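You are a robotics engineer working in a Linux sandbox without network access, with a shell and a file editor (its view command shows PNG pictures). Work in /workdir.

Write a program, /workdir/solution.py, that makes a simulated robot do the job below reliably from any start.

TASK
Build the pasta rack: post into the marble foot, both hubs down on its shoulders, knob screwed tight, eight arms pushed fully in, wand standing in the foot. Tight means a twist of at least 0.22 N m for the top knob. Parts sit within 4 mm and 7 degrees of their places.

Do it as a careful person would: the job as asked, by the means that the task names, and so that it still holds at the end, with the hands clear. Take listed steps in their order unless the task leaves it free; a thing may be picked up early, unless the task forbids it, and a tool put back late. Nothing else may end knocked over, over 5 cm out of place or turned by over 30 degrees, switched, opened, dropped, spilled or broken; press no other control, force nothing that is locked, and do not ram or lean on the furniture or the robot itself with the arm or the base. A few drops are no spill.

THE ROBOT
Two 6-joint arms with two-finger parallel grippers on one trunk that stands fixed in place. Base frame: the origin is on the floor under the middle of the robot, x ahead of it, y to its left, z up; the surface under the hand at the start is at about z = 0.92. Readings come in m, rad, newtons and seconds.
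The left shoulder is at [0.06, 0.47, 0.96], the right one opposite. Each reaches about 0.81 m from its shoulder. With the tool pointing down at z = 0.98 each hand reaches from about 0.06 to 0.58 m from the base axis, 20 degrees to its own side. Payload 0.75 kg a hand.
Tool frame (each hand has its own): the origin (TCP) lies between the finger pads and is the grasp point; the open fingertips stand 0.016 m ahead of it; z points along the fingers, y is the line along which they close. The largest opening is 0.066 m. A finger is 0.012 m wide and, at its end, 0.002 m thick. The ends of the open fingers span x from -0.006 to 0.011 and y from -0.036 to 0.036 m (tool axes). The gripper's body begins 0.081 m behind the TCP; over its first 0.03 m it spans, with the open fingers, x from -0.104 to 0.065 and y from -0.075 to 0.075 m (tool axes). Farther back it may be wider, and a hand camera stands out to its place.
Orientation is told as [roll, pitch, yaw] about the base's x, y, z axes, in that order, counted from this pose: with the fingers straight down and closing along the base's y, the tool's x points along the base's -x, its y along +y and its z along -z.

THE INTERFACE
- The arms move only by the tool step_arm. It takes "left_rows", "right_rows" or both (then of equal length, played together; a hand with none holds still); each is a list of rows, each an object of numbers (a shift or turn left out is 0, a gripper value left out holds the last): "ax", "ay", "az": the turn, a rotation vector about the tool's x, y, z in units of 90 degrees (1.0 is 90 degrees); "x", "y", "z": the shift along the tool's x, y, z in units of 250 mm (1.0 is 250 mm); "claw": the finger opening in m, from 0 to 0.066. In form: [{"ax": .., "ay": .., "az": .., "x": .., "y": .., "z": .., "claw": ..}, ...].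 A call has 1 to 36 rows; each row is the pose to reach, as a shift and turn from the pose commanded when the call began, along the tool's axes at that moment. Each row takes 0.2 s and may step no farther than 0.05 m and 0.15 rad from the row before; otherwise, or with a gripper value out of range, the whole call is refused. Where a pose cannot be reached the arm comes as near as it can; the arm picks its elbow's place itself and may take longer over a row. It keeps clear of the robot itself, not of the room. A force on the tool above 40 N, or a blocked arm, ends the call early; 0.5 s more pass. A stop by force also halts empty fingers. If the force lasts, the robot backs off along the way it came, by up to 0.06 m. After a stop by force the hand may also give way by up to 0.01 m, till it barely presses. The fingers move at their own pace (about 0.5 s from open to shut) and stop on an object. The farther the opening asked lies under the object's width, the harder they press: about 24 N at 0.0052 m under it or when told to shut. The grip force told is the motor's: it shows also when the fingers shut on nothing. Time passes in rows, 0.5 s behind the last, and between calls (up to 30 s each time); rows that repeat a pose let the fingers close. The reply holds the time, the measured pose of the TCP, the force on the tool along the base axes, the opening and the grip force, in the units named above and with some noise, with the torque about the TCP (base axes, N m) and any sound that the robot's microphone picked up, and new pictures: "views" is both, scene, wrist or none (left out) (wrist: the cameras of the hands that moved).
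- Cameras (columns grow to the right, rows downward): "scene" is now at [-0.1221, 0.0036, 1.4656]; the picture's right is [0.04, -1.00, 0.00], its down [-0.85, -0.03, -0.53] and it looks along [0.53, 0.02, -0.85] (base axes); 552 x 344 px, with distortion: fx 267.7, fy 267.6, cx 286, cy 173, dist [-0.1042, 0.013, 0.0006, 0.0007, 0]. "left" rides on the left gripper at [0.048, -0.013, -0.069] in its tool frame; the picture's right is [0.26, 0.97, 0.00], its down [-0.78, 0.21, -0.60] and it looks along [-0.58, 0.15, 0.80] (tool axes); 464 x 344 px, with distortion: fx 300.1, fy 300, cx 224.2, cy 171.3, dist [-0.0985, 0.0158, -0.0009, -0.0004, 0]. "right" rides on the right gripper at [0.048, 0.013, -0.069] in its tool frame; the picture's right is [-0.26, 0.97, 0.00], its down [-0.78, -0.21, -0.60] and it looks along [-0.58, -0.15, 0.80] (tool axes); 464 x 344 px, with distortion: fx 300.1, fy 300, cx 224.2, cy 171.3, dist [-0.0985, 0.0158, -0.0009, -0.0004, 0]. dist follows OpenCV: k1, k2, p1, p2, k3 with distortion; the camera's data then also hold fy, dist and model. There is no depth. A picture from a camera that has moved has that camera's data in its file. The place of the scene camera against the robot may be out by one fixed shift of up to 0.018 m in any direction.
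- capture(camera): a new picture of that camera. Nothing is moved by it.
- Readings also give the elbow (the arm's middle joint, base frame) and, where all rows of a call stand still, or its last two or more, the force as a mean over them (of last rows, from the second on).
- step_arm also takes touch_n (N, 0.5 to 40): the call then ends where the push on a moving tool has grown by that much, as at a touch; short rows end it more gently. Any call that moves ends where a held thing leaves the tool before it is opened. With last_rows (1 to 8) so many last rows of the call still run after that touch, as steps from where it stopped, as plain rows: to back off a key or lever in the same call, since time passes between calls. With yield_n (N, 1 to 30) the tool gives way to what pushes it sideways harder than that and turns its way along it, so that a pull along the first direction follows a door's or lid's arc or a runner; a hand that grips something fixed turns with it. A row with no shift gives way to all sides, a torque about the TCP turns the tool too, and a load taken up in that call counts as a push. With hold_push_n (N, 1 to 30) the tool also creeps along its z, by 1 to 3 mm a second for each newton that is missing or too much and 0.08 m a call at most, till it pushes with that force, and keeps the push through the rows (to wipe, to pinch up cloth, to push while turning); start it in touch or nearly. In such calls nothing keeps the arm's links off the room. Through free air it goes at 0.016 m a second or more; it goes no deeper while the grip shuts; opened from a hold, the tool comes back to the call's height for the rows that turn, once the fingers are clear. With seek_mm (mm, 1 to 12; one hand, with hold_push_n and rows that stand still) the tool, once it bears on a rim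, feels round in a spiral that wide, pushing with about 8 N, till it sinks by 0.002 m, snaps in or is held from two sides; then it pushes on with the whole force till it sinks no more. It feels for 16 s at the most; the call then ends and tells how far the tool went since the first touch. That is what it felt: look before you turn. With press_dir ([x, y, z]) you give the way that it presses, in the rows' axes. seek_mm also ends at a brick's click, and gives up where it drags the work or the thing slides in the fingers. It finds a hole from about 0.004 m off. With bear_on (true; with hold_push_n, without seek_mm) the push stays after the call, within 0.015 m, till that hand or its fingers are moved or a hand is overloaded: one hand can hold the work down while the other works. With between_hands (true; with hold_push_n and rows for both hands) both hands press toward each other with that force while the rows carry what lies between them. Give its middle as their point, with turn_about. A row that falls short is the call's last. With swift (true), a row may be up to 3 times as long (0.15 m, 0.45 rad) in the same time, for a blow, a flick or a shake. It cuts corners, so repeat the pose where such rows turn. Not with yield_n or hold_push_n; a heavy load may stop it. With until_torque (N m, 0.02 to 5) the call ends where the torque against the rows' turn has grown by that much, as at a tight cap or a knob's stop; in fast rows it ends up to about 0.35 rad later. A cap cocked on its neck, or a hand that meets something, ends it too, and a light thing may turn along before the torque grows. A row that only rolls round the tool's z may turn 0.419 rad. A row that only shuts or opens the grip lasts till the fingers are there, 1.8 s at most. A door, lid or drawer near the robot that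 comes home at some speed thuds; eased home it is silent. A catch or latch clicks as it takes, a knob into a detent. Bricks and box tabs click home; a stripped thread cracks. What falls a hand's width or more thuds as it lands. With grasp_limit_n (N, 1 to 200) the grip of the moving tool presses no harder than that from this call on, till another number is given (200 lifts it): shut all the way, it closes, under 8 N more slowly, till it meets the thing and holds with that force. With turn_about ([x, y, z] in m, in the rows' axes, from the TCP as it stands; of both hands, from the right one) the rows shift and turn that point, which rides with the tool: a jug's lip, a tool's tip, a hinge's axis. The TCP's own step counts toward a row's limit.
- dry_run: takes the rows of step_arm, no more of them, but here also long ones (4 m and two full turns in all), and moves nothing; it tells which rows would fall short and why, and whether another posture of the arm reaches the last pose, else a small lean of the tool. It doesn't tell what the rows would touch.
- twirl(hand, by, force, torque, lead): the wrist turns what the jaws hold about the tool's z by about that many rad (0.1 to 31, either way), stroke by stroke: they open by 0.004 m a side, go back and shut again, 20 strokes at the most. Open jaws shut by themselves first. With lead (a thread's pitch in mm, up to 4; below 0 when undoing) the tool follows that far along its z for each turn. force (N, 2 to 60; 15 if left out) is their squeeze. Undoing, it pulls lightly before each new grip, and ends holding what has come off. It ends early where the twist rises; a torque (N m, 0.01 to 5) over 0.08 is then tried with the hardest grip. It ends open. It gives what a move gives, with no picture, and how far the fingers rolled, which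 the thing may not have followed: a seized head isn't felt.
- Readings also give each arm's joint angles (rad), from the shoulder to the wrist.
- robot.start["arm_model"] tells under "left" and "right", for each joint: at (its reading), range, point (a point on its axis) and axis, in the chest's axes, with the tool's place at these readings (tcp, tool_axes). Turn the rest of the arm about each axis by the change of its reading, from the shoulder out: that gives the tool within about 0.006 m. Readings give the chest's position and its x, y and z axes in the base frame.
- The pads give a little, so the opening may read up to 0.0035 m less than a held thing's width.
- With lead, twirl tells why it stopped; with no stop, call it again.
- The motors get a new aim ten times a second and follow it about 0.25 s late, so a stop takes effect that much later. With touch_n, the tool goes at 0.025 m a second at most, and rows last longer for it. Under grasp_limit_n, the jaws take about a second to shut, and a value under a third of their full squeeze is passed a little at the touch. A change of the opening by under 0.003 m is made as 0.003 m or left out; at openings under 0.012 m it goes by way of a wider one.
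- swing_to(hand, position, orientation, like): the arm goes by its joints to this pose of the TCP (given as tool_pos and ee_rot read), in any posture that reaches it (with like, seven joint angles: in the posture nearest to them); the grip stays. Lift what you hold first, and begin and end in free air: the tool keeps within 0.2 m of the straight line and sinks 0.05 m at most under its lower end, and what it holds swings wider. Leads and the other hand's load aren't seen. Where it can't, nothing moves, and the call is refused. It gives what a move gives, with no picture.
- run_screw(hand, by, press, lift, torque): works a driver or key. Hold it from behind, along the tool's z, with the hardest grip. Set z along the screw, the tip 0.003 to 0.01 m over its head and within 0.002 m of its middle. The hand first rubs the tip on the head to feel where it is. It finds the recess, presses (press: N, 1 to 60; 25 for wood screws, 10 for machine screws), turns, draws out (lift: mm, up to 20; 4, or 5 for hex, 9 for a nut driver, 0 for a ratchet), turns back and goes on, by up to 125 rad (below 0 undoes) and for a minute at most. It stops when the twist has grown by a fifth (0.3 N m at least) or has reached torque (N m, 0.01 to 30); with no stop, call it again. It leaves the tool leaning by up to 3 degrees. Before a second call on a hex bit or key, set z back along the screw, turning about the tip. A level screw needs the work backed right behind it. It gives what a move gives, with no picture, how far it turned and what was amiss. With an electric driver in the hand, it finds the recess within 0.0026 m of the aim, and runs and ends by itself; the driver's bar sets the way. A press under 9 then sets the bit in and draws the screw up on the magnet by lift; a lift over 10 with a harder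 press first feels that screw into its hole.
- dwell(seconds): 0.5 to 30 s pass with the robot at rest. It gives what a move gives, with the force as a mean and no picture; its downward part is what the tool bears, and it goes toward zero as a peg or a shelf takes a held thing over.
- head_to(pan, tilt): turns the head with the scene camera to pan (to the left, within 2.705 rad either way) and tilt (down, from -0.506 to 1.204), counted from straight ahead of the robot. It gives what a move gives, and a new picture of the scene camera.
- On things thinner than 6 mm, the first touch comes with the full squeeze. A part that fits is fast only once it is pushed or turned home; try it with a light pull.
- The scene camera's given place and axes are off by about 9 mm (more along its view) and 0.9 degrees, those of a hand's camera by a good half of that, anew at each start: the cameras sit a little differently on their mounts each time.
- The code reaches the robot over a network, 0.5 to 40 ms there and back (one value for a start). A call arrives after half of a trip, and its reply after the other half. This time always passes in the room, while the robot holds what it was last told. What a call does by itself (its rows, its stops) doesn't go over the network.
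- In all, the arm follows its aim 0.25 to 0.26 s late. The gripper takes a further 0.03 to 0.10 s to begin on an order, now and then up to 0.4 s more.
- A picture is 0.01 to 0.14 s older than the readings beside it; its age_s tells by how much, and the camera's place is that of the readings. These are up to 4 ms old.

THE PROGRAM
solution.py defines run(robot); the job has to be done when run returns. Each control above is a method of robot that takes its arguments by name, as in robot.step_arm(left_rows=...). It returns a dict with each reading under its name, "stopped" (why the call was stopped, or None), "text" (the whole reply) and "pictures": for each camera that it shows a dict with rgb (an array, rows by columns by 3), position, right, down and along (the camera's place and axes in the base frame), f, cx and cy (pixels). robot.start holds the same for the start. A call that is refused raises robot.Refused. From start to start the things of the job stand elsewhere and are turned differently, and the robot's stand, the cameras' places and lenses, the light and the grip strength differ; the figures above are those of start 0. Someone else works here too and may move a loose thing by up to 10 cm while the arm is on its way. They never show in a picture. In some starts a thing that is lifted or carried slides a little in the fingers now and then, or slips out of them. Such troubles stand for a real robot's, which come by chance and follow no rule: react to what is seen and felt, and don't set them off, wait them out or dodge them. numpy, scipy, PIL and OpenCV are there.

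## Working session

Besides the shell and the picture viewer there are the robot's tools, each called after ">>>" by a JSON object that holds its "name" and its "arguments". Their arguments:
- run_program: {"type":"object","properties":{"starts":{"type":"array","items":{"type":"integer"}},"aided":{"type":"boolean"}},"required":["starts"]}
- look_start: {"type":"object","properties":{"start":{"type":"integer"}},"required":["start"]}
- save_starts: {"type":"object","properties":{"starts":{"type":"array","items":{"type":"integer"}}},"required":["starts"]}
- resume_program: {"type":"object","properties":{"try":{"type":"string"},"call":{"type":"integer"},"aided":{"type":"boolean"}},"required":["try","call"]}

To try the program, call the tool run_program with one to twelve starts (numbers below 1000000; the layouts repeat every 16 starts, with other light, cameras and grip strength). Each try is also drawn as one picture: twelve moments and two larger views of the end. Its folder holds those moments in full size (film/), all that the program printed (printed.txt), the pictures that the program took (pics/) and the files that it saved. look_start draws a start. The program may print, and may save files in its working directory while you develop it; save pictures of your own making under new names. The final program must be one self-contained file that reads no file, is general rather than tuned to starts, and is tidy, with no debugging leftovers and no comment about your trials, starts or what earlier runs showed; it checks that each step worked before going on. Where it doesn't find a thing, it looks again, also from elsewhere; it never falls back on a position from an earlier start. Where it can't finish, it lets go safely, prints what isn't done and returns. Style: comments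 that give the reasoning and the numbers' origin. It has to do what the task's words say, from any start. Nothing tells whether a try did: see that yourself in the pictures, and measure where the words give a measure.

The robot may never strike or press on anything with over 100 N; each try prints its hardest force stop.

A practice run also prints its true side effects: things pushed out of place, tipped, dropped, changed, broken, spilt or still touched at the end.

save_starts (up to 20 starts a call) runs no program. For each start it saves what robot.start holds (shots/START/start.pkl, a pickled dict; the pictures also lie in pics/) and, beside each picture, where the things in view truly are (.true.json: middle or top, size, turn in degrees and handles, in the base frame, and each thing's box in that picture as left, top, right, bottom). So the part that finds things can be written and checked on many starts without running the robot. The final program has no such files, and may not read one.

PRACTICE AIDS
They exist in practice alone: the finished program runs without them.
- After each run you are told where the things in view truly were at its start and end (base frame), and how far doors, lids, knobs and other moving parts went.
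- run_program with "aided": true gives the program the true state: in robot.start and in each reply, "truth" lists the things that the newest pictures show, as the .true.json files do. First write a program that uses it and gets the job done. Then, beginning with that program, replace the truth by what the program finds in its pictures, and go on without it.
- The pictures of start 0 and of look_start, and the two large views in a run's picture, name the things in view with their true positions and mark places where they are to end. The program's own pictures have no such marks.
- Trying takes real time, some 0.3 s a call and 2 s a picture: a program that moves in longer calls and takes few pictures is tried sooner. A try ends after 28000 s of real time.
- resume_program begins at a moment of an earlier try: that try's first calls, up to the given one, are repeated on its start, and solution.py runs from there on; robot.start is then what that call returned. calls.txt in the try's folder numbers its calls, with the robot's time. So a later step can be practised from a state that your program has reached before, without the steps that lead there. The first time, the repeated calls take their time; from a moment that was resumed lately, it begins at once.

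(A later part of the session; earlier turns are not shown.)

```bash
cd /workdir && for s in 2 9 10 13 15 16 33 35 37; do echo == $s; grep -n -B7 "PRINT Setback: the rod . is not" runs/023_start$s/trace.txt | grep -v '!!' | cut -c1-200; done | head -150
```

```text
== 2
717-1191  2155s  174c     watch right rod 7 pale hub [ 0.41 -0.12  1.16] 0.7m -> [rod 7 pale hub] 1.33
718-1191  2155s  174c   sits rod 7 -> True [ 2.8  1.7 -0.  -1.8  3.1 -0. ]
719-1191  2155s  174c   straighten rod 7
720-1195  2163s  175c     look right [rod 7] 9 -> [] 
721-1195  2163s  175c          fingers:0.79/65/0 | rod 7 off [-6 -3  1]
724:1195  2163s  175c PRINT Setback: the rod 7 is not where it was.
--
849-1317  2434s  220c     watch right rod 8 dark hub [ 0.36 -0.08  1.23] 0.7m -> [rod 8 dark hub] 1.33
850-1317  2434s  220c   sits rod 8 -> True [ 3.6  2.2  1.7 -2.3  3.4  0. ]
851-1317  2434s  220c   straighten rod 8
852-1321  2443s  221c     look right [rod 8] 9 -> [] 
853-1321  2443s  221c          fingers:0.80/65/0 | rod 8 off [-5 -4  2]
856:1321  2443s  221c PRINT Setback: the rod 8 is not where it was.
--
892-1349  2519s  239c     watch right rod 8 dark hub [ 0.36 -0.09  1.23] 0.7m -> [rod 8 dark hub] 1.26
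893-1349  2519s  239c   sits rod 8 -> True [ 3.3  1.7  1.5 -1.9  3.5  0. ]
894-1349  2519s  239c   straighten rod 8
895-1354  2533s  239c     look right [rod 8] 9 -> [] 
896-1354  2533s  239c          fingers:0.94/65/0 K2(rod 4) | rod 8 off [-5 -4  2]
899:1354  2533s  239c PRINT Setback: the rod 8 is not where it was.
== 9
824-1489  2625s  228c     watch right rod 5 pale hub [ 0.45 -0.08  1.16] 0.7m -> [pale hub rod 5] 1.25
825-1489  2625s  228c   sits rod 5 -> True [ 3.2  1.8  0.5 -1.7  3.6 -0. ]
826-1489  2625s  228c   straighten rod 5
827-1494  2640s  228c     look right [rod 5] 9 -> [] 
828-1494  2640s  228c          fingers:0.88/66/0 | rod 5 off [ 7 -1  1]
831:1494  2640s  228c PRINT Setback: the rod 5 is not where it was.
--
895-1567  2792s  254c     watch right rod 5 pale hub [ 0.45 -0.08  1.16] 0.7m -> [pale hub rod 5] 1.27
896-1567  2792s  254c   sits rod 5 -> True [ 2.8  1.8  0.8 -1.6  3.1  0. ]
897-1567  2792s  254c   straighten rod 5
898-1571  2800s  255c     look right [rod 5] 9 -> [] 
899-1571  2800s  255c          fingers:0.96/66/0 | rod 5 off [ 8 -2  1]
902:1571  2800s  255c PRINT Setback: the rod 5 is not where it was.
== 10
688-1244  2215s  167c     watch left rod 5 dark hub [0.37 0.03 1.23] 0.7m -> [dark hub rod 5] 1.20
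689-1244  2215s  167c   sits rod 5 -> True [ 2.4 -1.7  0.4  1.8  2.6  0. ]
690-1244  2215s  167c   straighten rod 5
691-1248  2221s  167c     look left [rod 5] 9 -> [] 
692-1248  2221s  167c          fingers:0.90/62/0 | rod 5 off [1 2 1]
695:1248  2221s  167c PRINT Setback: the rod 5 is not where it was.
--
751-1345  2412s  186c     watch left rod 5 dark hub [0.37 0.03 1.23] 0.7m -> [dark hub rod 5] 1.25
752-1345  2412s  186c   sits rod 5 -> True [ 2.1 -1.8  1.7  1.9  2.2 -0. ]
753-1345  2412s  186c   straighten rod 5
754-1349  2417s  186c     look left [rod 5] 9 -> [] 
755-1349  2417s  186c          fingers:0.86/62/0 | rod 5 off [1 3 1]
758:1349  2417s  186c PRINT Setback: the rod 5 is not where it was.
--
818-1447  2635s  216c     watch right rod 7 pale hub [ 0.35 -0.03  1.16] 0.7m -> [rod 7 pale hub] 1.23
819-1447  2635s  216c   sits rod 7 -> True [ 3.1  3.   1.1 -3.   3.4  0. ]
820-1447  2635s  216c   straighten rod 7
821-1454  2660s  216c     look right [rod 7] 9 -> [] 
822-1454  2660s  216c          fingers:0.92/66/1 | rod 7 off [1 2 1]
825:1454  2660s  216c PRINT Setback: the rod 7 is not where it was.
== 13
308- 801  1330s   64c       look right [rod 1] 9 -> [] 
309- 801  1330s   64c            fingers:0.71/66/1 | rod 1 off [-5 -6  1]
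310- 803  1334s   64c       look left [rod 1] 9 -> [] 
311- 803  1334s   64c            fingers:0.84/66/1 | rod 1 off [-4 -6  1]
315: 803  1334s   64c PRINT Setback: the rod 1 is not where it was.
--
779-1516  2645s  211c     watch left rod 5 pale hub [0.31 0.04 1.16] 0.7m -> [pale hub rod 5] 1.22
780-1516  2645s  211c   sits rod 5 -> True [ 3.8 -2.2  1.   2.2  3.6  0. ]
781-1516  2645s  211c   straighten rod 5
782-1521  2658s  212c     look left [rod 5] 9 -> [] 
783-1521  2658s  212c          fingers:0.79/66/1 rod 5:0.48/12/3 rod 5*3:0.58/12/0 rod 5*9:0.68/10/1 | rod 5 off [-5 -5  1]
786:1521  2658s  212c PRINT Setback: the rod 5 is not where it was.
== 15
780-1335  2456s  199c     watch right rod 8 dark hub [ 0.33 -0.05  1.23] 0.7m -> [rod 8 dark hub] 1.24
781-1335  2456s  199c   sits rod 8 -> True [ 3.3  1.8 -0.2 -1.7  3.4  0. ]
782-1335  2456s  199c   straighten rod 8
783-1340  2468s  200c     look right [rod 8] 9 -> [] 
784-1340  2468s  200c          fingers:0.97/66/0 | rod 8 off [-5 -5  2]
787:1340  2468s  200c PRINT Setback: the rod 8 is not where it was.
== 16
717-1226  2096s  171c     watch left rod 1 dark hub [0.43 0.08 1.23] 0.7m -> [rod 1 dark hub] 1.21
718-1226  2096s  171c   sits rod 1 -> True [ 3.  -1.8  0.6  1.8  3.5  0. ]
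719-1226  2096s  171c   straighten rod 1
720-1231  2112s  171c     look left [rod 1] 9 -> [] 
721-1231  2112s  171c          fingers:0.84/65/0 | rod 1 off [4 6 2]
724:1231  2112s  171c PRINT Setback: the rod 1 is not where it was.
--
796-1286  2237s  192c     watch left rod 1 dark hub [0.43 0.08 1.23] 0.7m -> [rod 1 dark hub] 1.27
797-1286  2237s  192c   sits rod 1 -> True [ 3.4 -1.8  0.9  1.8  3.7  0. ]
798-1286  2237s  192c   straighten rod 1
799-1290  2243s  192c     look left [rod 1] 9 -> [] 
800-1290  2243s  192c          fingers:0.88/65/0 | rod 1 off [4 5 2]
803:1290  2243s  192c PRINT Setback: the rod 1 is not where it was.
== 33
305- 640  1111s   64c       look right [rod 1 pale hub] 9 -> [pale hub] 
306- 640  1111s   64c            fingers:0.84/66/0 pale hub:0.78/83/2 | rod 1 off [-1  2  1] | pale hub off [-2  2  0]
307- 642  1114s   65c       look right [rod 1 pale hub] 9 -> [pale hub] 
308- 642  1114s   65c            fingers:0.94/66/0 pale hub:0.77/79/3 | rod 1 off [-2  2  1] | pale hub off [-2  2  0]
309- 642  1114s   65c     watch right rod 1 pale hub [0.44 0.03 1.16] 0.7m -> [pale hub] 0.81
312: 643  1116s   65c PRINT Setback: the rod 1 is not where it was.
== 35
502- 960  1662s  115c       look left [rod 6 pale hub] 9 -> [pale hub] 
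503- 960  1662s  115c            fingers:0.90/65/0 pale hub:0.69/38/2 pale hub*3:0.73/40/1 pale hub*9:0.74/41/0 K1(pale hub) K1(rod 3) | rod 6 off [ 3  0 -1] | pale hub off [3 1 0]
504- 962  1670s  117c       look left [rod 6 pale hub] 9 -> [pale hub] 
505- 962  1670s  117c            fingers:0.85/65/0 pale hub:0.73/75/5 pale hub*3:0.75/75/1 pale hub*9:0.75/75/0 | rod 6 off [2 0 0] | pale hub off [2 1 0]
506- 962  1670s  117c     watch left rod 6 pale hub [ 0.4  -0.05  1.16] 0.7m -> [pale hub] 1.01
509: 963  1672s  117c PRINT Setback: the rod 6 is not where it was.
--
592-1081  1887s  141c       look right [rod 8] 9 -> [] 
593-1081  1887s  141c            fingers:0.70/66/1 | rod 8 off [-15 -38   2]
594-1084  1897s  141c       look left [rod 8] 9 -> [] 
595-1084  1897s  141c            fingers:0.77/66/1 rod 8:0.18/18/0 rod 8*3:0.25/12/2 rod 8*9:0.33/13/4 | rod 8 off [-15 -37   2]
599:1084  1897s  141c PRINT Setback: the rod 8 is not where it was.
--
602-1089  1915s  143c       look right [rod 8] 9 -> [] 
603-1089  1915s  143c            fingers:0.76/66/1 | rod 8 off [ -6 -41   8]
604-1092  1926s  144c       look left [rod 8] 9 -> [] 
605-1092  1926s  144c            fingers:0.87/66/2 rod 8:0.40/27/4 rod 8*3:0.37/27/5 rod 8*9:0.38/20/1 | rod 8 off [ -4 -40   8]
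609:1092  1926s  144c PRINT Setback: the rod 8 is not where it was.
--
612-1098  1958s  145c       look right [rod 8] 9 -> [] 
613-1098  1958s  145c            fingers:0.78/66/1 | rod 8 off [ -9 -26  -1]
614-1100  1963s  146c       look left [rod 8] 9 -> [] 
615-1100  1963s  146c            fingers:0.84/66/1 rod 8:0.36/27/2 rod 8*3:0.32/28/1 rod 8*9:0.34/27/0 | rod 8 off [ -8 -25  -1]
619:1100  1963s  146c PRINT Setback: the rod 8 is not where it was.
--
622-1104  1976s  148c       look right [rod 8] 9 -> [] 
623-1104  1976s  148c            fingers:0.81/66/1 | rod 8 off [-17 -52 -11]
624-1106  1982s  148c       look left [rod 8] 9 -> [] 
625-1106  1982s  148c            fingers:0.82/66/2 rod 8:0.25/16/0 rod 8*3:0.23/19/1 rod 8*9:0.56/21/10 | rod 8 off [-18 -52 -11]
629:1106  1982s  148c PRINT Setback: the rod 8 is not where it was.
--
632-1111  2008s  153c       look right [rod 8] 9 -> [] 
633-1111  2008s  153c            fingers:0.73/66/1 | rod 8 off [  3 -56  14]
634-1114  2018s  153c       look left [rod 8] 9 -> [] 
635-1114  2018s  153c            fingers:0.79/66/1 rod 8:0.43/21/1 rod 8*3:0.43/21/1 rod 8*9:0.41/21/0 | rod 8 off [ 10 -46  10]
639:1114  2018s  153c PRINT Setback: the rod 8 is not where it was.
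== 37
700-1163  2056s  169c     watch right rod 5 pale hub [ 0.44 -0.07  1.16] 0.7m -> [pale hub rod 5] 1.24
701-1163  2056s  169c   sits rod 5 -> True [ 2.7 -3.5  1.1  3.3  2.8  0. ]
702-1163  2056s  169c   straighten rod 5
703-1167  2064s  170c     look right [rod 5] 9 -> [] 
704-1167  2064s  170c          fingers:0.96/64/0 | rod 5 off [1 0 0]
707:1167  2064s  170c PRINT Setback: the rod 5 is not where it was.
```

```bash
cd /workdir; ls runs | sed 's/_start.*//' | uniq | tr '\n' ' '
```

```text
002 003 004 005 006 007 008 009 010 011 012 013 014 015 016 017 018 019 020 021 022 023 
```

View /workdir/runs/023_start37/film.png

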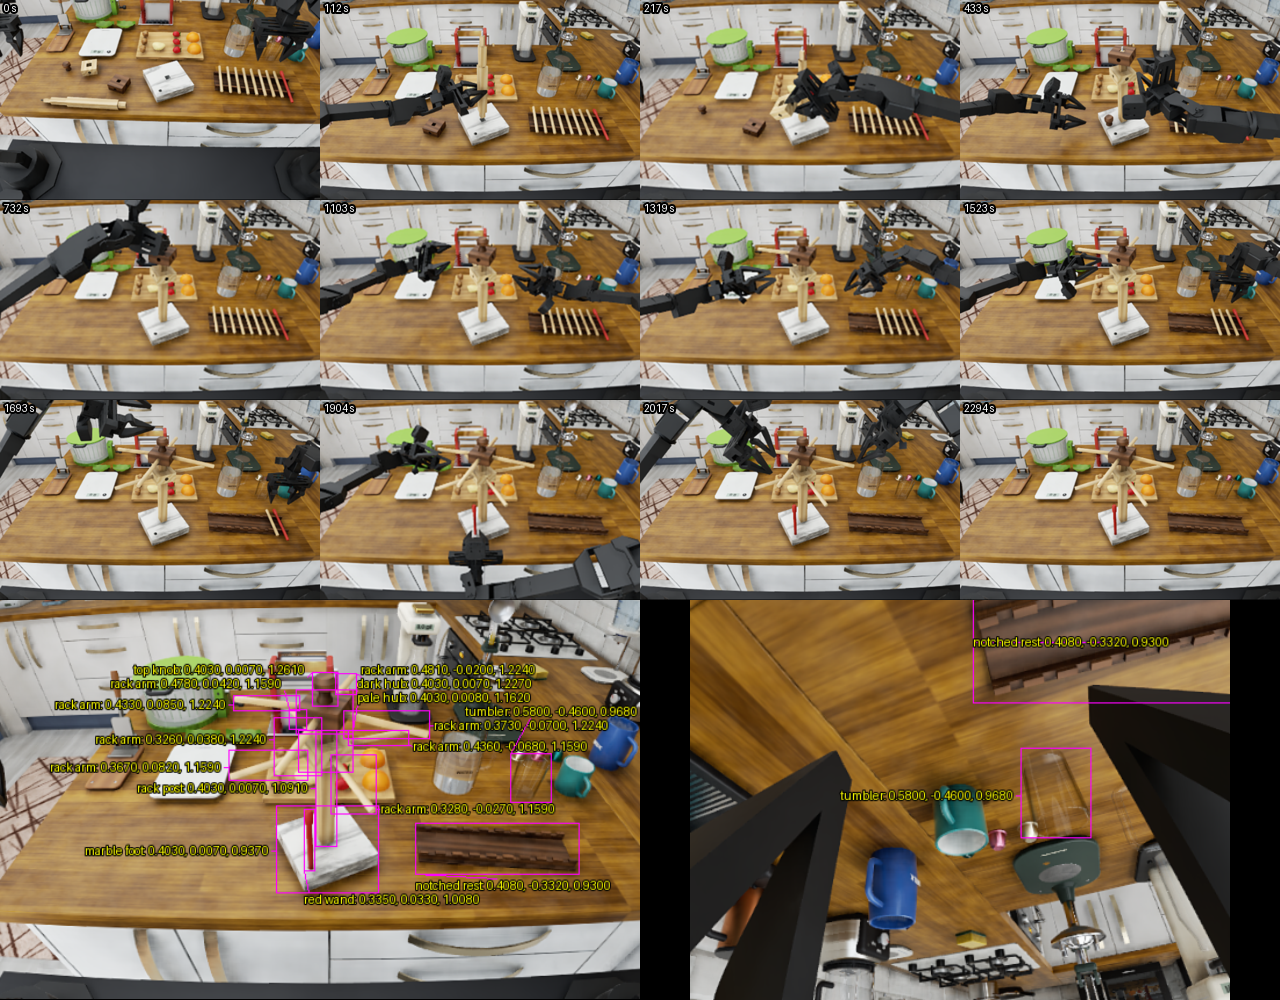

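```bash
cd /workdir && for s in 2 9 10 12 14 15 16 37 39; do echo == $s; sed -n '/ inspect/,$p' runs/023_start$s/trace.txt | grep -E "sits|straighten rod|PRINT|push_again|fit rod" | sed -E 's/^ *([0-9]+) +[0-9]+s +[0-9]+c +/\1 /; s/PRINT Setback: //' | cut -c1-70 | tr '\n' ';' | sed 's/;/; /g' | sed -E 's/ +/ /g; s/sits //g; s/-> True//g'; echo; done
```

```text
== 2
1127 rod 1  [ 2.9 -0.9 0.8 1. 3. 0. ]; 1133 rod 2  [ 3.7 -2. 1.1 2.1 3.6 -0. ]; 1133 straighten rod 2; 1153 rod 2  [ 3.4 -0.1 1.7 0.3 3.7 -0. ]; 1157 rod 4  [ 3.4 0.4 0.9 -0.1 3.5 0. ]; 1161 rod 6  [ 3.4 -0.8 0.8 0.8 3.4 0. ]; 1166 rod 8  [ 3. 2.7 2. -3. 3.2 -0. ]; 1166 straighten rod 8; 1186 rod 8  [ 3.1 0.5 2.1 -0.9 3.2 -0. ]; 1191 rod 7  [ 2.8 1.7 -0. -1.8 3.1 -0. ]; 1191 straighten rod 7; 1195 the rod 7 is not where it was.; 1201 rod 1  [ 3.1 -0.9 1.8 1.1 3.1 -0. ]; 1205 rod 2  [ 3.2 -0.1 1.7 0.3 3.3 -0. ]; 1209 rod 4  [ 3.3 0.3 1.2 -0.1 3.5 -0. ]; 1214 rod 6  [ 3. -0.4 0.9 0.4 3.1 0. ]; 1218 rod 8  [ 2.7 0.6 1.9 -0.7 3.1 0. ]; 1224 rod 7  [ 3.3 2. -0.7 -2. 3.3 0. ]; 1224 straighten rod 7; 1245 rod 7  [ 2.9 1.3 0.7 -1.3 3.1 -0. ]; 1249 rod 5  [ 2.1 1.7 0.7 -1.9 2.3 -0. ]; 1249 straighten rod 5; 1269 rod 5  [ 2.8 0.9 -0.2 -1.2 3.1 -0. ]; 1273 rod 3  [ 2.6 -1.8 0.2 1.9 3. 0. ]; 1273 straighten rod 3; 1277 no free way for the right arm.; 1283 rod 1 -> False [ 3.2 -1.2 3.1 1.2 3.2 -0. ]; 1283 the rod 1 has come out a little.; 1285 fit rod 1 @dark hub:37; 1289 rod 1  [ 3.1 -0.9 1.4 1.1 3.2 0. ]; 1295 rod 1  [ 3.1 -0.8 1.2 0.9 3.2 0. ]; 1299 rod 2  [ 3.2 -0.8 0.9 0.8 3.2 -0. ]; 1303 rod 4  [ 3.3 0.3 1.1 -0.3 3.5 -0. ]; 1309 rod 6  [ 2.9 -0.8 -1.1 0.7 3.1 0. ]; 1317 rod 8  [ 3.6 2.2 1.7 -2.3 3.4 0. ]; 1317 straighten rod 8; 1321 the rod 8 is not where it was.; 1327 rod 1  [ 2. -0. -0.2 -0.3 2.5 0. ]; 1331 rod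 2  [ 3.2 -1. 0.5 0.9 3. -0. ]; 1335 rod 4  [ 3. 0.7 0.7 -0.6 3.2 -0. ]; 1345 rod 6  [ 3.1 0. 0.4 -0.1 3.1 0. ]; 1349 rod 8  [ 3.3 1.7 1.5 -1.9 3.5 0. ]; 1349 straighten rod 8; 1354 the rod 8 is not where it was.; 1360 rod 1  [ 3.2 -0.4 0.8 0.4 3.1 0. ]; 1364 rod 2  [ 3.1 -0.9 1.3 0.9 3.4 0. ]; 1368 rod 4  [ 2.9 0.7 1.3 -0.4 3.3 0. ]; 1372 rod 6  [ 3.2 -0.7 1.1 0.8 3.4 0. ]; 1376 rod 8  [ 3.3 1.5 2.1 -1.7 3.3 0. ]; 1376 straighten rod 8; 1397 rod 8  [ 3. 0.4 2. -0.5 3.1 -0. ]; 1402 rod 7  [ 3.1 1.2 0.6 -1.5 3.3 0. ]; 1407 rod 5  [ 3. 1.1 0.8 -1.3 3.2 -0. ]; 1414 rod 3  [ 2.8 -1.7 0.6 2. 2.9 -0. ]; 1414 straighten rod 3; 1441 rod 3 -> False [ 3.2 -1.4 3.6 1.5 3.1 0. ]; 1441 the rod 3 has come out a little.; 1443 fit rod 3 @pale hub:-8; 1447 rod 3  [ 3.5 -2.2 1.3 2.1 3.6 0. ]; 1454 rod 1  [ 3.3 -0.4 1. 0.6 3.3 0. ]; 1458 rod 2  [ 3. -1.1 1.3 1. 3.3 -0. ]; 1462 rod 4  [ 3.2 1.1 0.6 -0.9 3.4 0. ]; 1466 rod 6  [ 3.2 -1.1 1.5 0.8 3.2 0. ]; 1471 rod 8  [ 3.6 0.9 2.3 -0.8 3.6 -0. ]; 1475 rod 7  [ 3.1 1. 1. -0.9 3.1 -0. ]; 1481 rod 5 -> False [ 3.9 1. 3.4 -1. 3.4 0. ]; 1481 the rod 5 has come out a little.; 1483 fit rod 5 @dark hub:-53; 1491 rod 5  [ 2.6 0.6 1.8 -0.9 2.8 0. ]; 1497 rod 1  [ 3. -0.3 0.6 0.4 3.1 0. ]; 1501 rod 2  [ 2.8 -0.9 1.4 0.8 3.2 -0. ]; 1505 rod 4  [ 3.2 1. 0.9 -0.7 3.5 -0. ]; 1509 rod 6  [ 3. -0.7 0.9 0.8 3. 0. ]; 1513 rod 8  [ 3.1 0.8 1.7 -0.8 3.5 0. ]; 1517 rod 7  [ 2.5 1. 0.5 -1. 2.7 -0. ]; 1521 rod 5  [ 3.1 1.4 0.4 -1.7 3.3 -0. ]; 1521 straighten rod 5; 1542 rod 5  [ 2.3 -0.1 -0.1 0.1 2.5 0. ]; 1546 rod 3  [ 3.2 -2. 0.5 2. 3.3 0. ]; 1546 straighten rod 3; 1549 no free way for the right arm.; 1555 rod 1  [ 3.2 -0.4 1. 0.5 3.3 0. ]; 1559 rod 2  [ 3. -1. 1.3 0.9 3.2 0. ]; 1563 rod 4  [ 3.1 0.9 0.8 -0.7 3.4 0. ]; 1568 rod 6  [ 3.3 -1.3 0.7 1. 3.5 0. ]; 1573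 rod 8  [ 3.6 0.9 1.5 -1. 3.6 0. ]; 1577 rod 7  [ 3.2 1.1 0.6 -1.1 3. 0. ]; 1582 rod 5  [ 2.9 1.6 0.4 -1.7 3.1 -0. ]; 1582 straighten rod 5; 1603 rod 5  [ 2.7 1. 0.4 -1. 3.1 -0. ]; 1607 rod 3  [ 2.7 -2.1 0.2 2. 2.9 -0. ]; 1607 straighten rod 3; 1610 no free way for the right arm.; 1616 rod 1  [ 3.1 -0.4 0.9 0.7 3.2 0. ]; 1621 rod 2  [ 3.3 -1.1 1.1 0.9 3.4 0. ]; 1625 rod 4  [ 3.4 0.9 1.1 -0.7 3.4 -0. ]; 1629 rod 6  [ 3.4 -1.2 0.7 1. 3.2 0. ]; 1634 rod 8  [ 3.5 0.8 1.5 -1. 3.6 0. ]; 1639 rod 7  [ 3.1 1.1 0.5 -1.1 3.1 -0. ]; 1645 rod 5  [ 2.9 0.9 0.2 -1.1 3.2 -0. ]; 1656 rod 3  [ 3.4 -1.6 0.3 1.6 3.3 0. ]; 1656 straighten rod 3; 1686 rod 3 -> False [ 4.5 -3.1 3. 3. 5.2 0. ]; 1686 the rod 3 has come out a little.; 1691 PRINT Not done: the rod 3.; 1691 PRINT calls 1691 pictures 380 sim 3450s cpu 403s wall 4421s; 
== 9
1382 rod 2  [ 3.1 -2.1 0.1 2.1 3.3 0. ]; 1382 straighten rod 2; 1402 rod 2  [ 2.8 -0.7 0.9 0.5 2.9 0. ]; 1408 rod 1  [3.1 0.1 0.7 0.1 3.2 0. ]; 1412 rod 4  [ 3. 1.9 0.5 -1.7 3.4 -0. ]; 1412 straighten rod 4; 1432 rod 4  [ 2.7 1.4 1.2 -1.1 3.1 0. ]; 1436 rod 6  [ 3. -1.5 0.7 1.7 3.3 -0. ]; 1436 straighten rod 6; 1456 rod 6  [ 3. -0.3 1.1 0.5 3.3 -0. ]; 1461 rod 7  [ 3. 0.3 -0.2 0. 3.2 -0. ]; 1465 rod 8  [ 3.5 -2.7 1. 2.9 3.5 -0. ]; 1465 straighten rod 8; 1485 rod 8  [ 2.7 -1.2 1.2 1.2 2.9 0. ]; 1489 rod 5  [ 3.2 1.8 0.5 -1.7 3.6 -0. ]; 1489 straighten rod 5; 1494 the rod 5 is not where it was.; 1504 rod 2  [ 2.1 -0.7 0.7 0.8 2.2 0. ]; 1508 rod 1  [ 3. 0.2 0.7 -0.2 3.2 0. ]; 1512 rod 4  [ 3.6 1.6 1.6 -1.5 3.8 -0. ]; 1512 straighten rod 4; 1528 rod 4  [ 3.7 0.8 1.6 -0.5 3.7 0. ]; 1533 rod 6  [ 3.2 -0.6 0.3 0.8 3.3 0. ]; 1537 rod 7  [ 3.7 -0. 0.4 0.1 3.6 0. ]; 1541 rod 8  [ 3.1 -1.5 0.9 1.5 3. 0. ]; 1541 straighten rod 8; 1562 rod 8  [ 2.9 -0.6 0.9 0.5 3. 0. ]; 1567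 rod 5  [ 2.8 1.8 0.8 -1.6 3.1 0. ]; 1567 straighten rod 5; 1571 the rod 5 is not where it was.; 1577 rod 2 -> False [ 3.8 -1. 4.1 0.9 3.5 0. ]; 1577 the rod 2 has come out a little.; 1579 fit rod 2 @pale hub:22; 1586 rod 2  [ 3.7 -1.4 1.5 1.1 3.6 0. ]; 1592 rod 2  [ 3.3 -1.3 1.5 1.2 3.3 0. ]; 1596 rod 1  [ 3.4 -0.1 0.1 0.4 3.8 0. ]; 1600 rod 4 -> False [ 3.8 0.9 2.6 -0.8 3.6 0. ]; 1600 the rod 4 has come out a little.; 1602 fit rod 4 @pale hub:112; 1606 rod 4  [ 3.5 0.8 1.4 -0.8 3.6 -0. ]; 1616 rod 2  [ 3.2 -0.3 2.3 0.6 3.2 0. ]; 1620 rod 1  [ 2.1 0.3 1.4 -0.2 2.2 0. ]; 1625 rod 4 -> False [ 3.5 1.4 3.1 -1.2 3.4 0. ]; 1625 the rod 4 has come out a little.; 1627 fit rod 4 @pale hub:112; 1631 rod 4  [ 3.4 1.3 1.8 -0.9 3.5 0. ]; 1637 rod 2 -> False [ 3.3 -1.2 2.9 1. 3.2 -0. ]; 1637 the rod 2 has come out a little.; 1639 fit rod 2 @pale hub:22; 1643 rod 2  [ 3.4 -1.1 0.3 0.9 3.2 0. ]; 1649 rod 2  [ 2.9 -0.6 1.1 0.9 3.2 0. ]; 1653 rod 1  [ 2.5 -0. -0.6 0.2 2.9 0. ]; 1657 rod 4  [ 2.7 1. 2.3 -0.7 3. -0. ]; 1661 rod 6  [ 2.9 -0.7 1. 0.8 3.1 0. ]; 1669 rod 7  [ 4.2 -0. 1.5 0.3 4. 0. ]; 1673 rod 8  [ 3.2 -0.5 2.1 0.5 3.3 0. ]; 1677 rod 5  [ 3.5 2. 1.1 -1.9 3.5 -0. ]; 1677 straighten rod 5; 1698 rod 5  [ 3.4 1.3 0.8 -1.2 3.3 0. ]; 1703 rod 3  [ 3.4 -2.2 -0.5 2.4 3.5 0. ]; 1703 straighten rod 3; 1707 rod 3  [ 3.3 -2. -0.7 2. 3.4 -0. ]; 1707 straighten rod 3; 1724 rod 3  [ 2.7 -1.1 1.2 1.2 2.9 0. ]; 1729 PRINT calls 1729 pictures 330 sim 3190s cpu 324s wall 4385s; 
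== 10
1177 rod 2  [ 2.8 3. 0.9 -2.9 3.1 0. ]; 1177 straighten rod 2; 1199 rod 2  [ 2.8 2.6 0.3 -2.8 3. 0. ]; 1199 straighten rod 2; 1218 rod 2  [ 2.9 2. 0.6 -2.2 3. 0. ]; 1218 straighten rod 2; 1236 rod 1  [ 3.2 1.1 1.9 -0.9 3.2 0. ]; 1240 rod 3  [ 3.4 -1. 0.7 0.6 3.4 0. ]; 1244 rod 5  [ 2.4 -1.7 0.4 1.8 2.6 0. ]; 1244 straighten rod 5; 1248 the rod 5 is not where it was.; 1255 rod 2  [ 3.1 2.4 1. -2.4 3. -0. ]; 1255 straighten rod 2; 1277 rod 2  [ 3. 2.8 -0. -2.8 3.1 0. ]; 1277 straighten rod 2; 1296 rod 2  [ 3.1 2.6 0. -2.7 3.2 0. ]; 1296 straighten rod 2; 1317 rod 1  [ 3.2 -0.1 -0.7 0.2 3.4 0. ]; 1321 rod 3  [ 3.7 -0.5 0.5 0.5 3.5 0. ]; 1325 rod 5  [ 2. -1.9 0.5 2. 2.2 -0. ]; 1325 straighten rod 5; 1345 rod 5  [ 2.1 -1.8 1.7 1.9 2.2 -0. ]; 1345 straighten rod 5; 1349 the rod 5 is not where it was.; 1356 rod 2  [ 3.4 3.3 1.7 -3.2 3.3 0. ]; 1356 straighten rod 2; 1374 rod 2  [ 3.2 2.4 0.5 -2.6 3.3 0. ]; 1374 straighten rod 2; 1393 rod 2  [ 3.3 2.5 0.1 -2.7 3.4 0. ]; 1393 straighten rod 2; 1414 rod 1  [ 3. 0.5 -1. -0.3 3.2 0. ]; 1418 rod 3  [ 3.6 -0.8 0.8 0.5 3.7 0. ]; 1422 rod 5  [ 2.2 -1.7 0.8 1.8 2.3 0. ]; 1422 straighten rod 5; 1442 rod 5  [ 1.9 -0.1 0.8 0.1 2.2 0. ]; 1447 rod 7  [ 3.1 3. 1.1 -3. 3.4 0. ]; 1447 straighten rod 7; 1454 the rod 7 is not where it was.; 1464 rod 2  [ 2.9 3. 1.6 -3. 3. 0. ]; 1464 straighten rod 2; 1482 rod 2  [ 3. 2.1 -0. -2.3 3.1 -0. ]; 1482 straighten rod 2; 1504 rod 2  [ 3. 1.6 -0. -1.7 3.1 -0. ]; 1504 straighten rod 2; 1527 rod 1 -> False [ 3.3 0.4 4.2 -0.3 3.2 -0. ]; 1527 the rod 1 has come out a little.; 1529 fit rod 1 @dark hub:48; 1533 rod 1  [ 2.9 0.6 0.6 -0.5 3. 0. ]; 1539 rod 2  [ 3. 2.3 1.4 -2.6 3.1 -0. ]; 1539 straighten rod 2; 1560 rod 2  [ 2.9 2.1 0.2 -2.3 3.2 0. ]; 1560 straighten rod 2; 1579 rod 2  [ 3.2 1.6 -0.3 -1.6 3.2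 0. ]; 1579 straighten rod 2; 1605 rod 1  [ 2.9 0.7 0.2 -0.5 3.1 0. ]; 1609 rod 3  [ 3.4 -0.7 1.3 0.5 3.5 -0. ]; 1613 rod 5  [ 2.1 -0.3 0.6 0.3 2.2 0. ]; 1617 rod 7  [ 3.2 3. 1. -2.9 3.4 -0. ]; 1617 straighten rod 7; 1637 rod 7  [ 3. 0.3 1.4 -0.5 3.1 0. ]; 1643 rod 8  [ 1.8 -0.7 0.4 0.8 2.1 -0. ]; 1647 rod 6  [ 1.7 0.5 0.9 -0.6 2. -0. ]; 1653 rod 4  [ 3. -0.4 1.1 0.3 3.1 0. ]; 1658 PRINT calls 1658 pictures 299 sim 3132s cpu 278s wall 4062s; 
== 12
1210 rod 1  [ 3.3 1.1 1. -1. 3.4 0. ]; 1214 rod 2  [ 3.6 2.3 0.7 -2.1 3.8 0. ]; 1214 straighten rod 2; 1232 rod 2  [ 3.5 0.6 0.9 -0.6 3.5 0. ]; 1236 rod 4  [ 2.9 -1.9 0.8 2. 3.1 0. ]; 1236 straighten rod 4; 1258 rod 4  [ 3. 0.1 1.7 -0. 3.1 0. ]; 1262 rod 6  [ 3.8 0.5 0.2 -0.2 3.7 -0. ]; 1266 rod 8  [ 2.1 -0.6 0.8 0.6 2.1 -0. ]; 1270 rod 7  [ 3. 2.2 -0.5 -2.1 3.2 -0. ]; 1270 straighten rod 7; 1292 rod 7  [ 2.9 0.9 0.4 -1. 3. 0. ]; 1297 rod 5  [ 3.3 0.2 1. -0.2 3.3 -0. ]; 1302 rod 3  [ 3. -3.3 1.2 3.4 2.8 -0. ]; 1302 straighten rod 3; 1305 no free way for the right arm.; 1311 rod 1  [ 3.6 1.3 1.3 -1.2 3.6 -0. ]; 1315 rod 2  [ 3.5 0.7 0.7 -0.6 3.4 0. ]; 1321 rod 4  [ 3.5 0.3 0.5 -0.6 3.5 0. ]; 1325 rod 6  [ 3.4 0.5 0.6 -0.2 3.3 -0. ]; 1329 rod 8  [ 1.8 -0.3 0.3 0.4 1.8 0. ]; 1333 rod 7  [ 2.6 0.8 1.7 -0.8 2.9 0. ]; 1337 rod 5  [ 3.3 0.4 0.8 -0.3 3.3 0. ]; 1341 rod 3  [ 3.8 -2.7 0. 2.8 3.8 0. ]; 1341 straighten rod 3; 1367 rod 3  [ 3.6 -2.7 1.4 3. 3.3 0. ]; 1367 straighten rod 3; 1392 rod 3  [ 3.3 -2.9 0.6 3.1 3.3 0. ]; 1392 straighten rod 3; 1417 PRINT calls 1417 pictures 241 sim 2563s cpu 230s wall 3415s; 
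== 14
1092 rod 1  [ 3.1 -0.9 1.4 0.4 3.1 0. ]; 1096 rod 2  [ 3. 2.7 0.6 -2.6 3.2 -0. ]; 1096 straighten rod 2; 1116 rod 2  [ 2.3 0.7 0.8 -0.7 2.6 0. ]; 1120 rod 4  [ 1.9 0.7 0.5 -0.6 2.2 -0. ]; 1124 rod 6  [ 4.2 -1.2 1.3 1. 4. 0. ]; 1128 rod 8  [ 3.8 2.1 2.2 -2.1 3.7 -0. ]; 1128 straighten rod 8; 1148 rod 8  [ 3.4 0.7 2.2 -0.7 3.4 -0. ]; 1152 rod 7  [ 3.2 1.7 1.4 -2. 3.2 -0. ]; 1152 straighten rod 7; 1173 rod 7  [ 2.6 1.3 2.1 -1.3 3. -0. ]; 1177 rod 5  [ 3.2 -0.4 0.5 0.4 3.3 0. ]; 1181 rod 3  [ 3.1 -1.4 0.3 1.5 3.3 0. ]; 1181 straighten rod 3; 1214 rod 3 -> False [ 2. 3.2 3.4 -3.1 1.9 0. ]; 1214 the rod 3 has come out a little.; 1216 fit rod 3 @pale hub:-3; 1220 rod 3  [ 4.2 -0.7 1.6 1.1 3.8 0. ]; 1226 rod 1  [ 2.8 -0.5 1.1 0.5 3.1 0. ]; 1230 rod 2  [ 3.4 1. 0.6 -0.9 3.5 -0. ]; 1234 rod 4  [ 1.6 0.6 0.9 -0.6 1.8 -0. ]; 1239 rod 6  [ 2.9 0.7 0.9 -0.7 3.1 0. ]; 1243 rod 8  [ 3.4 0.8 2.1 -0.8 3.7 0. ]; 1251 rod 7  [ 2.7 1. 1. -1.2 2.7 -0. ]; 1256 rod 5  [ 3.1 -0.6 -0. 0.5 3.2 0. ]; 1260 rod 3  [ 3.1 -1.2 0.6 1.1 3.1 0. ]; 1264 PRINT calls 1264 pictures 235 sim 2341s cpu 205s wall 3178s; 
== 15
1186 rod 1  [ 2.6 1.3 -0. -1.1 2.6 -0. ]; 1190 rod 2  [ 2.8 -0.7 1. 0.8 3.1 0. ]; 1194 rod 4  [ 3.6 1.9 1. -1.8 3.4 -0. ]; 1194 straighten rod 4; 1215 rod 4  [ 3.1 0.8 0.7 -0.5 3.3 0. ]; 1219 rod 6  [ 2.6 2.2 1.5 -1.9 2.8 -0. ]; 1219 straighten rod 6; 1239 rod 6  [ 2.6 0.8 1. -0.7 2.9 0. ]; 1245 rod 8  [ 3.1 -1. 0.3 0.2 2.9 0. ]; 1249 rod 7  [ 3.3 -2.6 0.5 2.9 3.3 -0. ]; 1249 straighten rod 7; 1269 rod 7  [ 3.3 -1.2 1.9 0.9 3.2 -0. ]; 1273 rod 5  [ 2.9 0.6 0.5 -0.5 3.1 -0. ]; 1280 rod 3  [ 3.4 -2.8 1.9 2.9 3.3 0. ]; 1280 straighten rod 3; 1307 rod 3 -> False [ 3.6 -3.6 3.9 4.1 3.4 -0. ]; 1307 the rod 3 has come out a little.; 1309 fit rod 3 @pale hub:-13; 1313 rod 3  [ 3.9 -2.3 0.7 2.6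 3.6 0. ]; 1319 rod 1  [ 3.2 0.7 1.1 -0.4 3.2 -0. ]; 1323 rod 2  [ 3. -0.8 1.4 0.7 3. 0. ]; 1327 rod 4  [ 3.1 0.4 1.4 -0.5 3.3 0. ]; 1331 rod 6  [ 3.4 1.2 0.9 -1.2 3.3 0. ]; 1335 rod 8  [ 3.3 1.8 -0.2 -1.7 3.4 0. ]; 1335 straighten rod 8; 1340 the rod 8 is not where it was.; 1346 rod 1  [ 2.9 0.5 1. -0.3 3. 0. ]; 1350 rod 2  [ 2.8 -0.9 1.2 0.8 3.1 0. ]; 1355 rod 4  [ 3.5 0.7 1. -0.4 3.4 0. ]; 1359 rod 6  [ 3.3 1.4 1.3 -1.1 3.2 0. ]; 1359 straighten rod 6; 1379 rod 6  [ 3. 1.2 0.8 -1.1 3.2 0. ]; 1383 rod 8  [ 3.3 1.4 0.5 -1.4 3.6 -0. ]; 1383 straighten rod 8; 1402 rod 8  [ 3. 1. 0.9 -0.8 3.2 0. ]; 1407 rod 7 -> False [ 3.2 -0.3 5.6 0.2 3.1 0. ]; 1407 the rod 7 has come out a little.; 1409 fit rod 7 @pale hub:-102; 1414 rod 7  [ 3. -1. 1. 1.2 3. -0. ]; 1424 rod 1  [ 3.1 0.7 0.8 -0.4 3.1 0. ]; 1428 rod 2  [ 3.4 -0.3 0.5 0.5 3.4 0. ]; 1432 rod 4  [ 3. 0.7 1. -0.6 3.3 -0. ]; 1436 rod 6  [ 3.2 1.1 0.2 -1. 3.2 0. ]; 1440 rod 8  [ 3.2 1.2 -0. -0.9 3.3 -0. ]; 1444 rod 7  [ 3. -1.3 1. 1.3 3.1 -0. ]; 1448 rod 5  [ 3.1 0.4 0.2 -0.6 3.2 -0. ]; 1455 rod 3  [ 3.4 -2.3 2.3 2.4 3.2 0. ]; 1455 straighten rod 3; 1481 rod 3  [ 3.1 -2.7 0.9 2.9 3. 0. ]; 1481 straighten rod 3; 1506 rod 3  [ 3.5 -2. 1.4 2.4 3.3 0. ]; 1506 straighten rod 3; 1530 PRINT calls 1530 pictures 283 sim 2924s cpu 275s wall 3917s; 
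== 16
1222 rod 2  [ 2.9 0.5 0.8 -0.3 3.1 0. ]; 1226 rod 1  [ 3. -1.8 0.6 1.8 3.5 0. ]; 1226 straighten rod 1; 1231 the rod 1 is not where it was.; 1237 rod 2 -> False [ 3.9 -0.4 5.9 0.2 3.6 0. ]; 1237 the rod 2 has come out a little.; 1239 fit rod 2 @pale hub:16; 1244 rod 2  [ 3.5 -0.6 1.1 0.5 3.5 -0. ]; 1250 rod 2  [ 3.3 -0.6 2.4 0.3 3.3 -0. ]; 1254 rod 1 -> False [ 3.6 -2.4 3.4 2.2 3.4 -0. ]; 1254 the rod 1 has come out a little.; 1256 fit rod 1 @dark hub:61; 1260 rod 1  [ 4.1 -2.3 1.9 2.1 3.7 -0. ]; 1266 rod 2  [ 3.5 0.1 1.5 -0.4 3.6 -0. ]; 1270 rod 1 -> False [ 4.2 -2. 2.5 1.7 4. 0. ]; 1270 the rod 1 has come out a little.; 1272 fit rod 1 @dark hub:61; 1276 rod 1  [ 4. -1.8 1.6 1.8 3.9 0. ]; 1282 rod 2  [ 3.2 0.6 0.8 -0.3 3.2 0. ]; 1286 rod 1  [ 3.4 -1.8 0.9 1.8 3.7 0. ]; 1286 straighten rod 1; 1290 the rod 1 is not where it was.; 1297 rod 2  [ 3.6 -0.2 1.5 0.2 3.5 0. ]; 1301 rod 1  [ 3.4 -1.7 0.9 1.7 3.4 0. ]; 1301 straighten rod 1; 1322 rod 1  [ 2.9 -0.1 1. 0.2 3.1 0. ]; 1327 rod 3  [ 3.1 0.3 0.7 -0.3 3.4 0. ]; 1331 rod 5  [ 3. -0.8 0.6 0.8 3.2 -0. ]; 1335 rod 7  [ 2.9 2.1 0.5 -2. 3.1 0. ]; 1335 straighten rod 7; 1356 rod 7  [ 1.6 0.8 -0.9 -0.7 1.6 0. ]; 1363 rod 8  [ 2.9 1. 2.4 -0.6 2.8 0. ]; 1367 rod 6 -> False [ 3.4 0.7 2.7 -0.5 3.2 0. ]; 1367 the rod 6 has come out a little.; 1369 fit rod 6 @pale hub:-76; 1376 rod 6  [ 3.6 -0.5 1.6 0.7 3.3 0. ]; 1383 rod 2  [ 3.4 0.3 0.9 -0.3 3.4 0. ]; 1389 rod 1  [ 3.7 -0.8 1.2 0.7 3.4 0. ]; 1393 rod 3  [ 3.5 0.8 1.6 -0.5 3.4 -0. ]; 1398 rod 5  [ 3.5 -0.9 1.1 1. 3.4 -0. ]; 1405 rod 7  [ 3.3 0.9 1.5 -0.8 3.1 -0. ]; 1409 rod 8  [ 3.5 -0.4 1.3 0.2 3.5 0. ]; 1414 rod 6 -> False [ 3.4 -0.8 3.1 0.7 3.4 0. ]; 1414 the rod 6 has come out a little.; 1416 fit rod 6 @pale hub:-75; 1420 rod 6  [ 3.5 -1. 1.1 1. 3.5 -0. ]; 1427 rod 2  [ 3.4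 0.3 0.6 -0.2 3.4 0. ]; 1431 rod 1  [ 3.3 -0.4 0.5 0.4 3.3 0. ]; 1435 rod 3  [ 3.5 0.9 1.6 -0.7 3.4 0. ]; 1440 rod 5  [ 3.2 -0.9 0.4 0.8 3.4 -0. ]; 1444 rod 7  [ 3.1 1.5 1.2 -1.3 3.2 0. ]; 1444 straighten rod 7; 1467 rod 7  [ 3.5 0.6 2.4 -0.8 3.3 0. ]; 1471 rod 8  [ 2.6 -1. 1.7 0.7 2.6 -0. ]; 1476 rod 6  [ 3. -1.1 1. 0.8 3.3 -0. ]; 1480 rod 4  [ 3.4 1.7 1. -2. 3.5 -0. ]; 1480 straighten rod 4; 1503 rod 4  [ 3. 1.9 1. -2.2 3.2 0. ]; 1503 straighten rod 4; 1524 rod 4  [ 3.3 -0.1 0.7 0. 3.3 0. ]; 1529 PRINT calls 1529 pictures 303 sim 2824s cpu 283s wall 3912s; 
== 37
1078 rod 1  [ 3.8 -0.4 2. 0.4 3.4 0. ]; 1082 rod 2  [ 3.8 -1.9 1.4 2. 3.6 -0. ]; 1082 straighten rod 2; 1103 rod 2  [ 3.3 -0.5 1.7 0.6 3.5 -0. ]; 1107 rod 4  [ 3.2 2.1 1.5 -2. 3.1 -0. ]; 1107 straighten rod 4; 1125 rod 4  [ 1.7 0.4 0.8 -0.4 1.9 -0. ]; 1129 rod 6  [ 1.9 -1.3 0.6 1.5 2.3 0. ]; 1134 rod 8  [ 2.6 -0.7 1.3 0.6 2.8 -0. ]; 1138 rod 7  [ 3. 1.8 0.3 -2.1 3.2 0. ]; 1138 straighten rod 7; 1159 rod 7  [ 2.9 -0.5 1.1 0.3 3. 0. ]; 1163 rod 5  [ 2.7 -3.5 1.1 3.3 2.8 0. ]; 1163 straighten rod 5; 1167 the rod 5 is not where it was.; 1173 rod 1  [ 2.7 -0.2 1.2 0.5 2.7 0. ]; 1180 rod 2  [ 3.1 -0.4 0.8 0.6 3.3 0. ]; 1184 rod 4  [ 3.3 0.4 2. -0.5 3. 0. ]; 1188 rod 6  [ 2.8 -1.5 0.4 1.5 3.1 0. ]; 1188 straighten rod 6; 1209 rod 6  [ 2.8 -0.7 -0.1 0.7 3. -0. ]; 1213 rod 8  [ 3.3 -0.7 1.6 0.6 3.1 -0. ]; 1217 rod 7  [ 3.3 -0.7 1.5 0.4 3.3 -0. ]; 1221 rod 5  [ 3.1 -3.2 0.7 3.2 3.2 0. ]; 1221 straighten rod 5; 1241 rod 5  [ 3.2 -0.8 0.4 0.7 3.2 -0. ]; 1248 rod 3  [ 3.3 2.2 0.6 -2.4 3.4 0. ]; 1248 straighten rod 3; 1252 rod 3  [ 3.1 2.1 0.8 -2.3 3.3 0. ]; 1252 straighten rod 3; 1256 rod 3  [ 3. 1.9 1.1 -2. 3.1 0. ]; 1256 straighten rod 3; 1261 PRINT calls 1261 pictures 235 sim 2294s cpu 198s wall 3231s; 
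== 39
1234 rod 2  [ 3.4 -0.7 0.5 0.4 3.3 0. ]; 1239 rod 1  [ 2.6 1.7 0.7 -1.6 2.9 0. ]; 1239 straighten rod 1; 1259 rod 1  [ 2.7 0.7 0.7 -0.5 2.7 0. ]; 1263 rod 3  [ 3.7 0.3 -0.2 0.1 3.5 0. ]; 1267 rod 5  [ 3.4 -0.2 0.4 0.3 3.3 -0. ]; 1272 rod 7  [ 3.3 -0.2 1.4 0.4 3.6 0. ]; 1276 rod 8  [ 3.5 -2.1 0.6 1.8 3.6 0. ]; 1276 straighten rod 8; 1296 rod 8  [ 3.3 -0.3 0.9 0.3 3.4 0. ]; 1300 rod 6  [ 2.8 -0.2 1.4 -0. 3. -0. ]; 1304 rod 4  [ 2.9 2. 1.2 -2.2 3. -0. ]; 1304 straighten rod 4; 1324 rod 4  [ 3.1 2.9 0.9 -3. 3.1 0. ]; 1324 straighten rod 4; 1344 rod 4  [ 3.3 0.9 2.2 -1.1 3.3 -0. ]; 1348 PRINT calls 1348 pictures 212 sim 2382s cpu 189s wall 3269s; 
```

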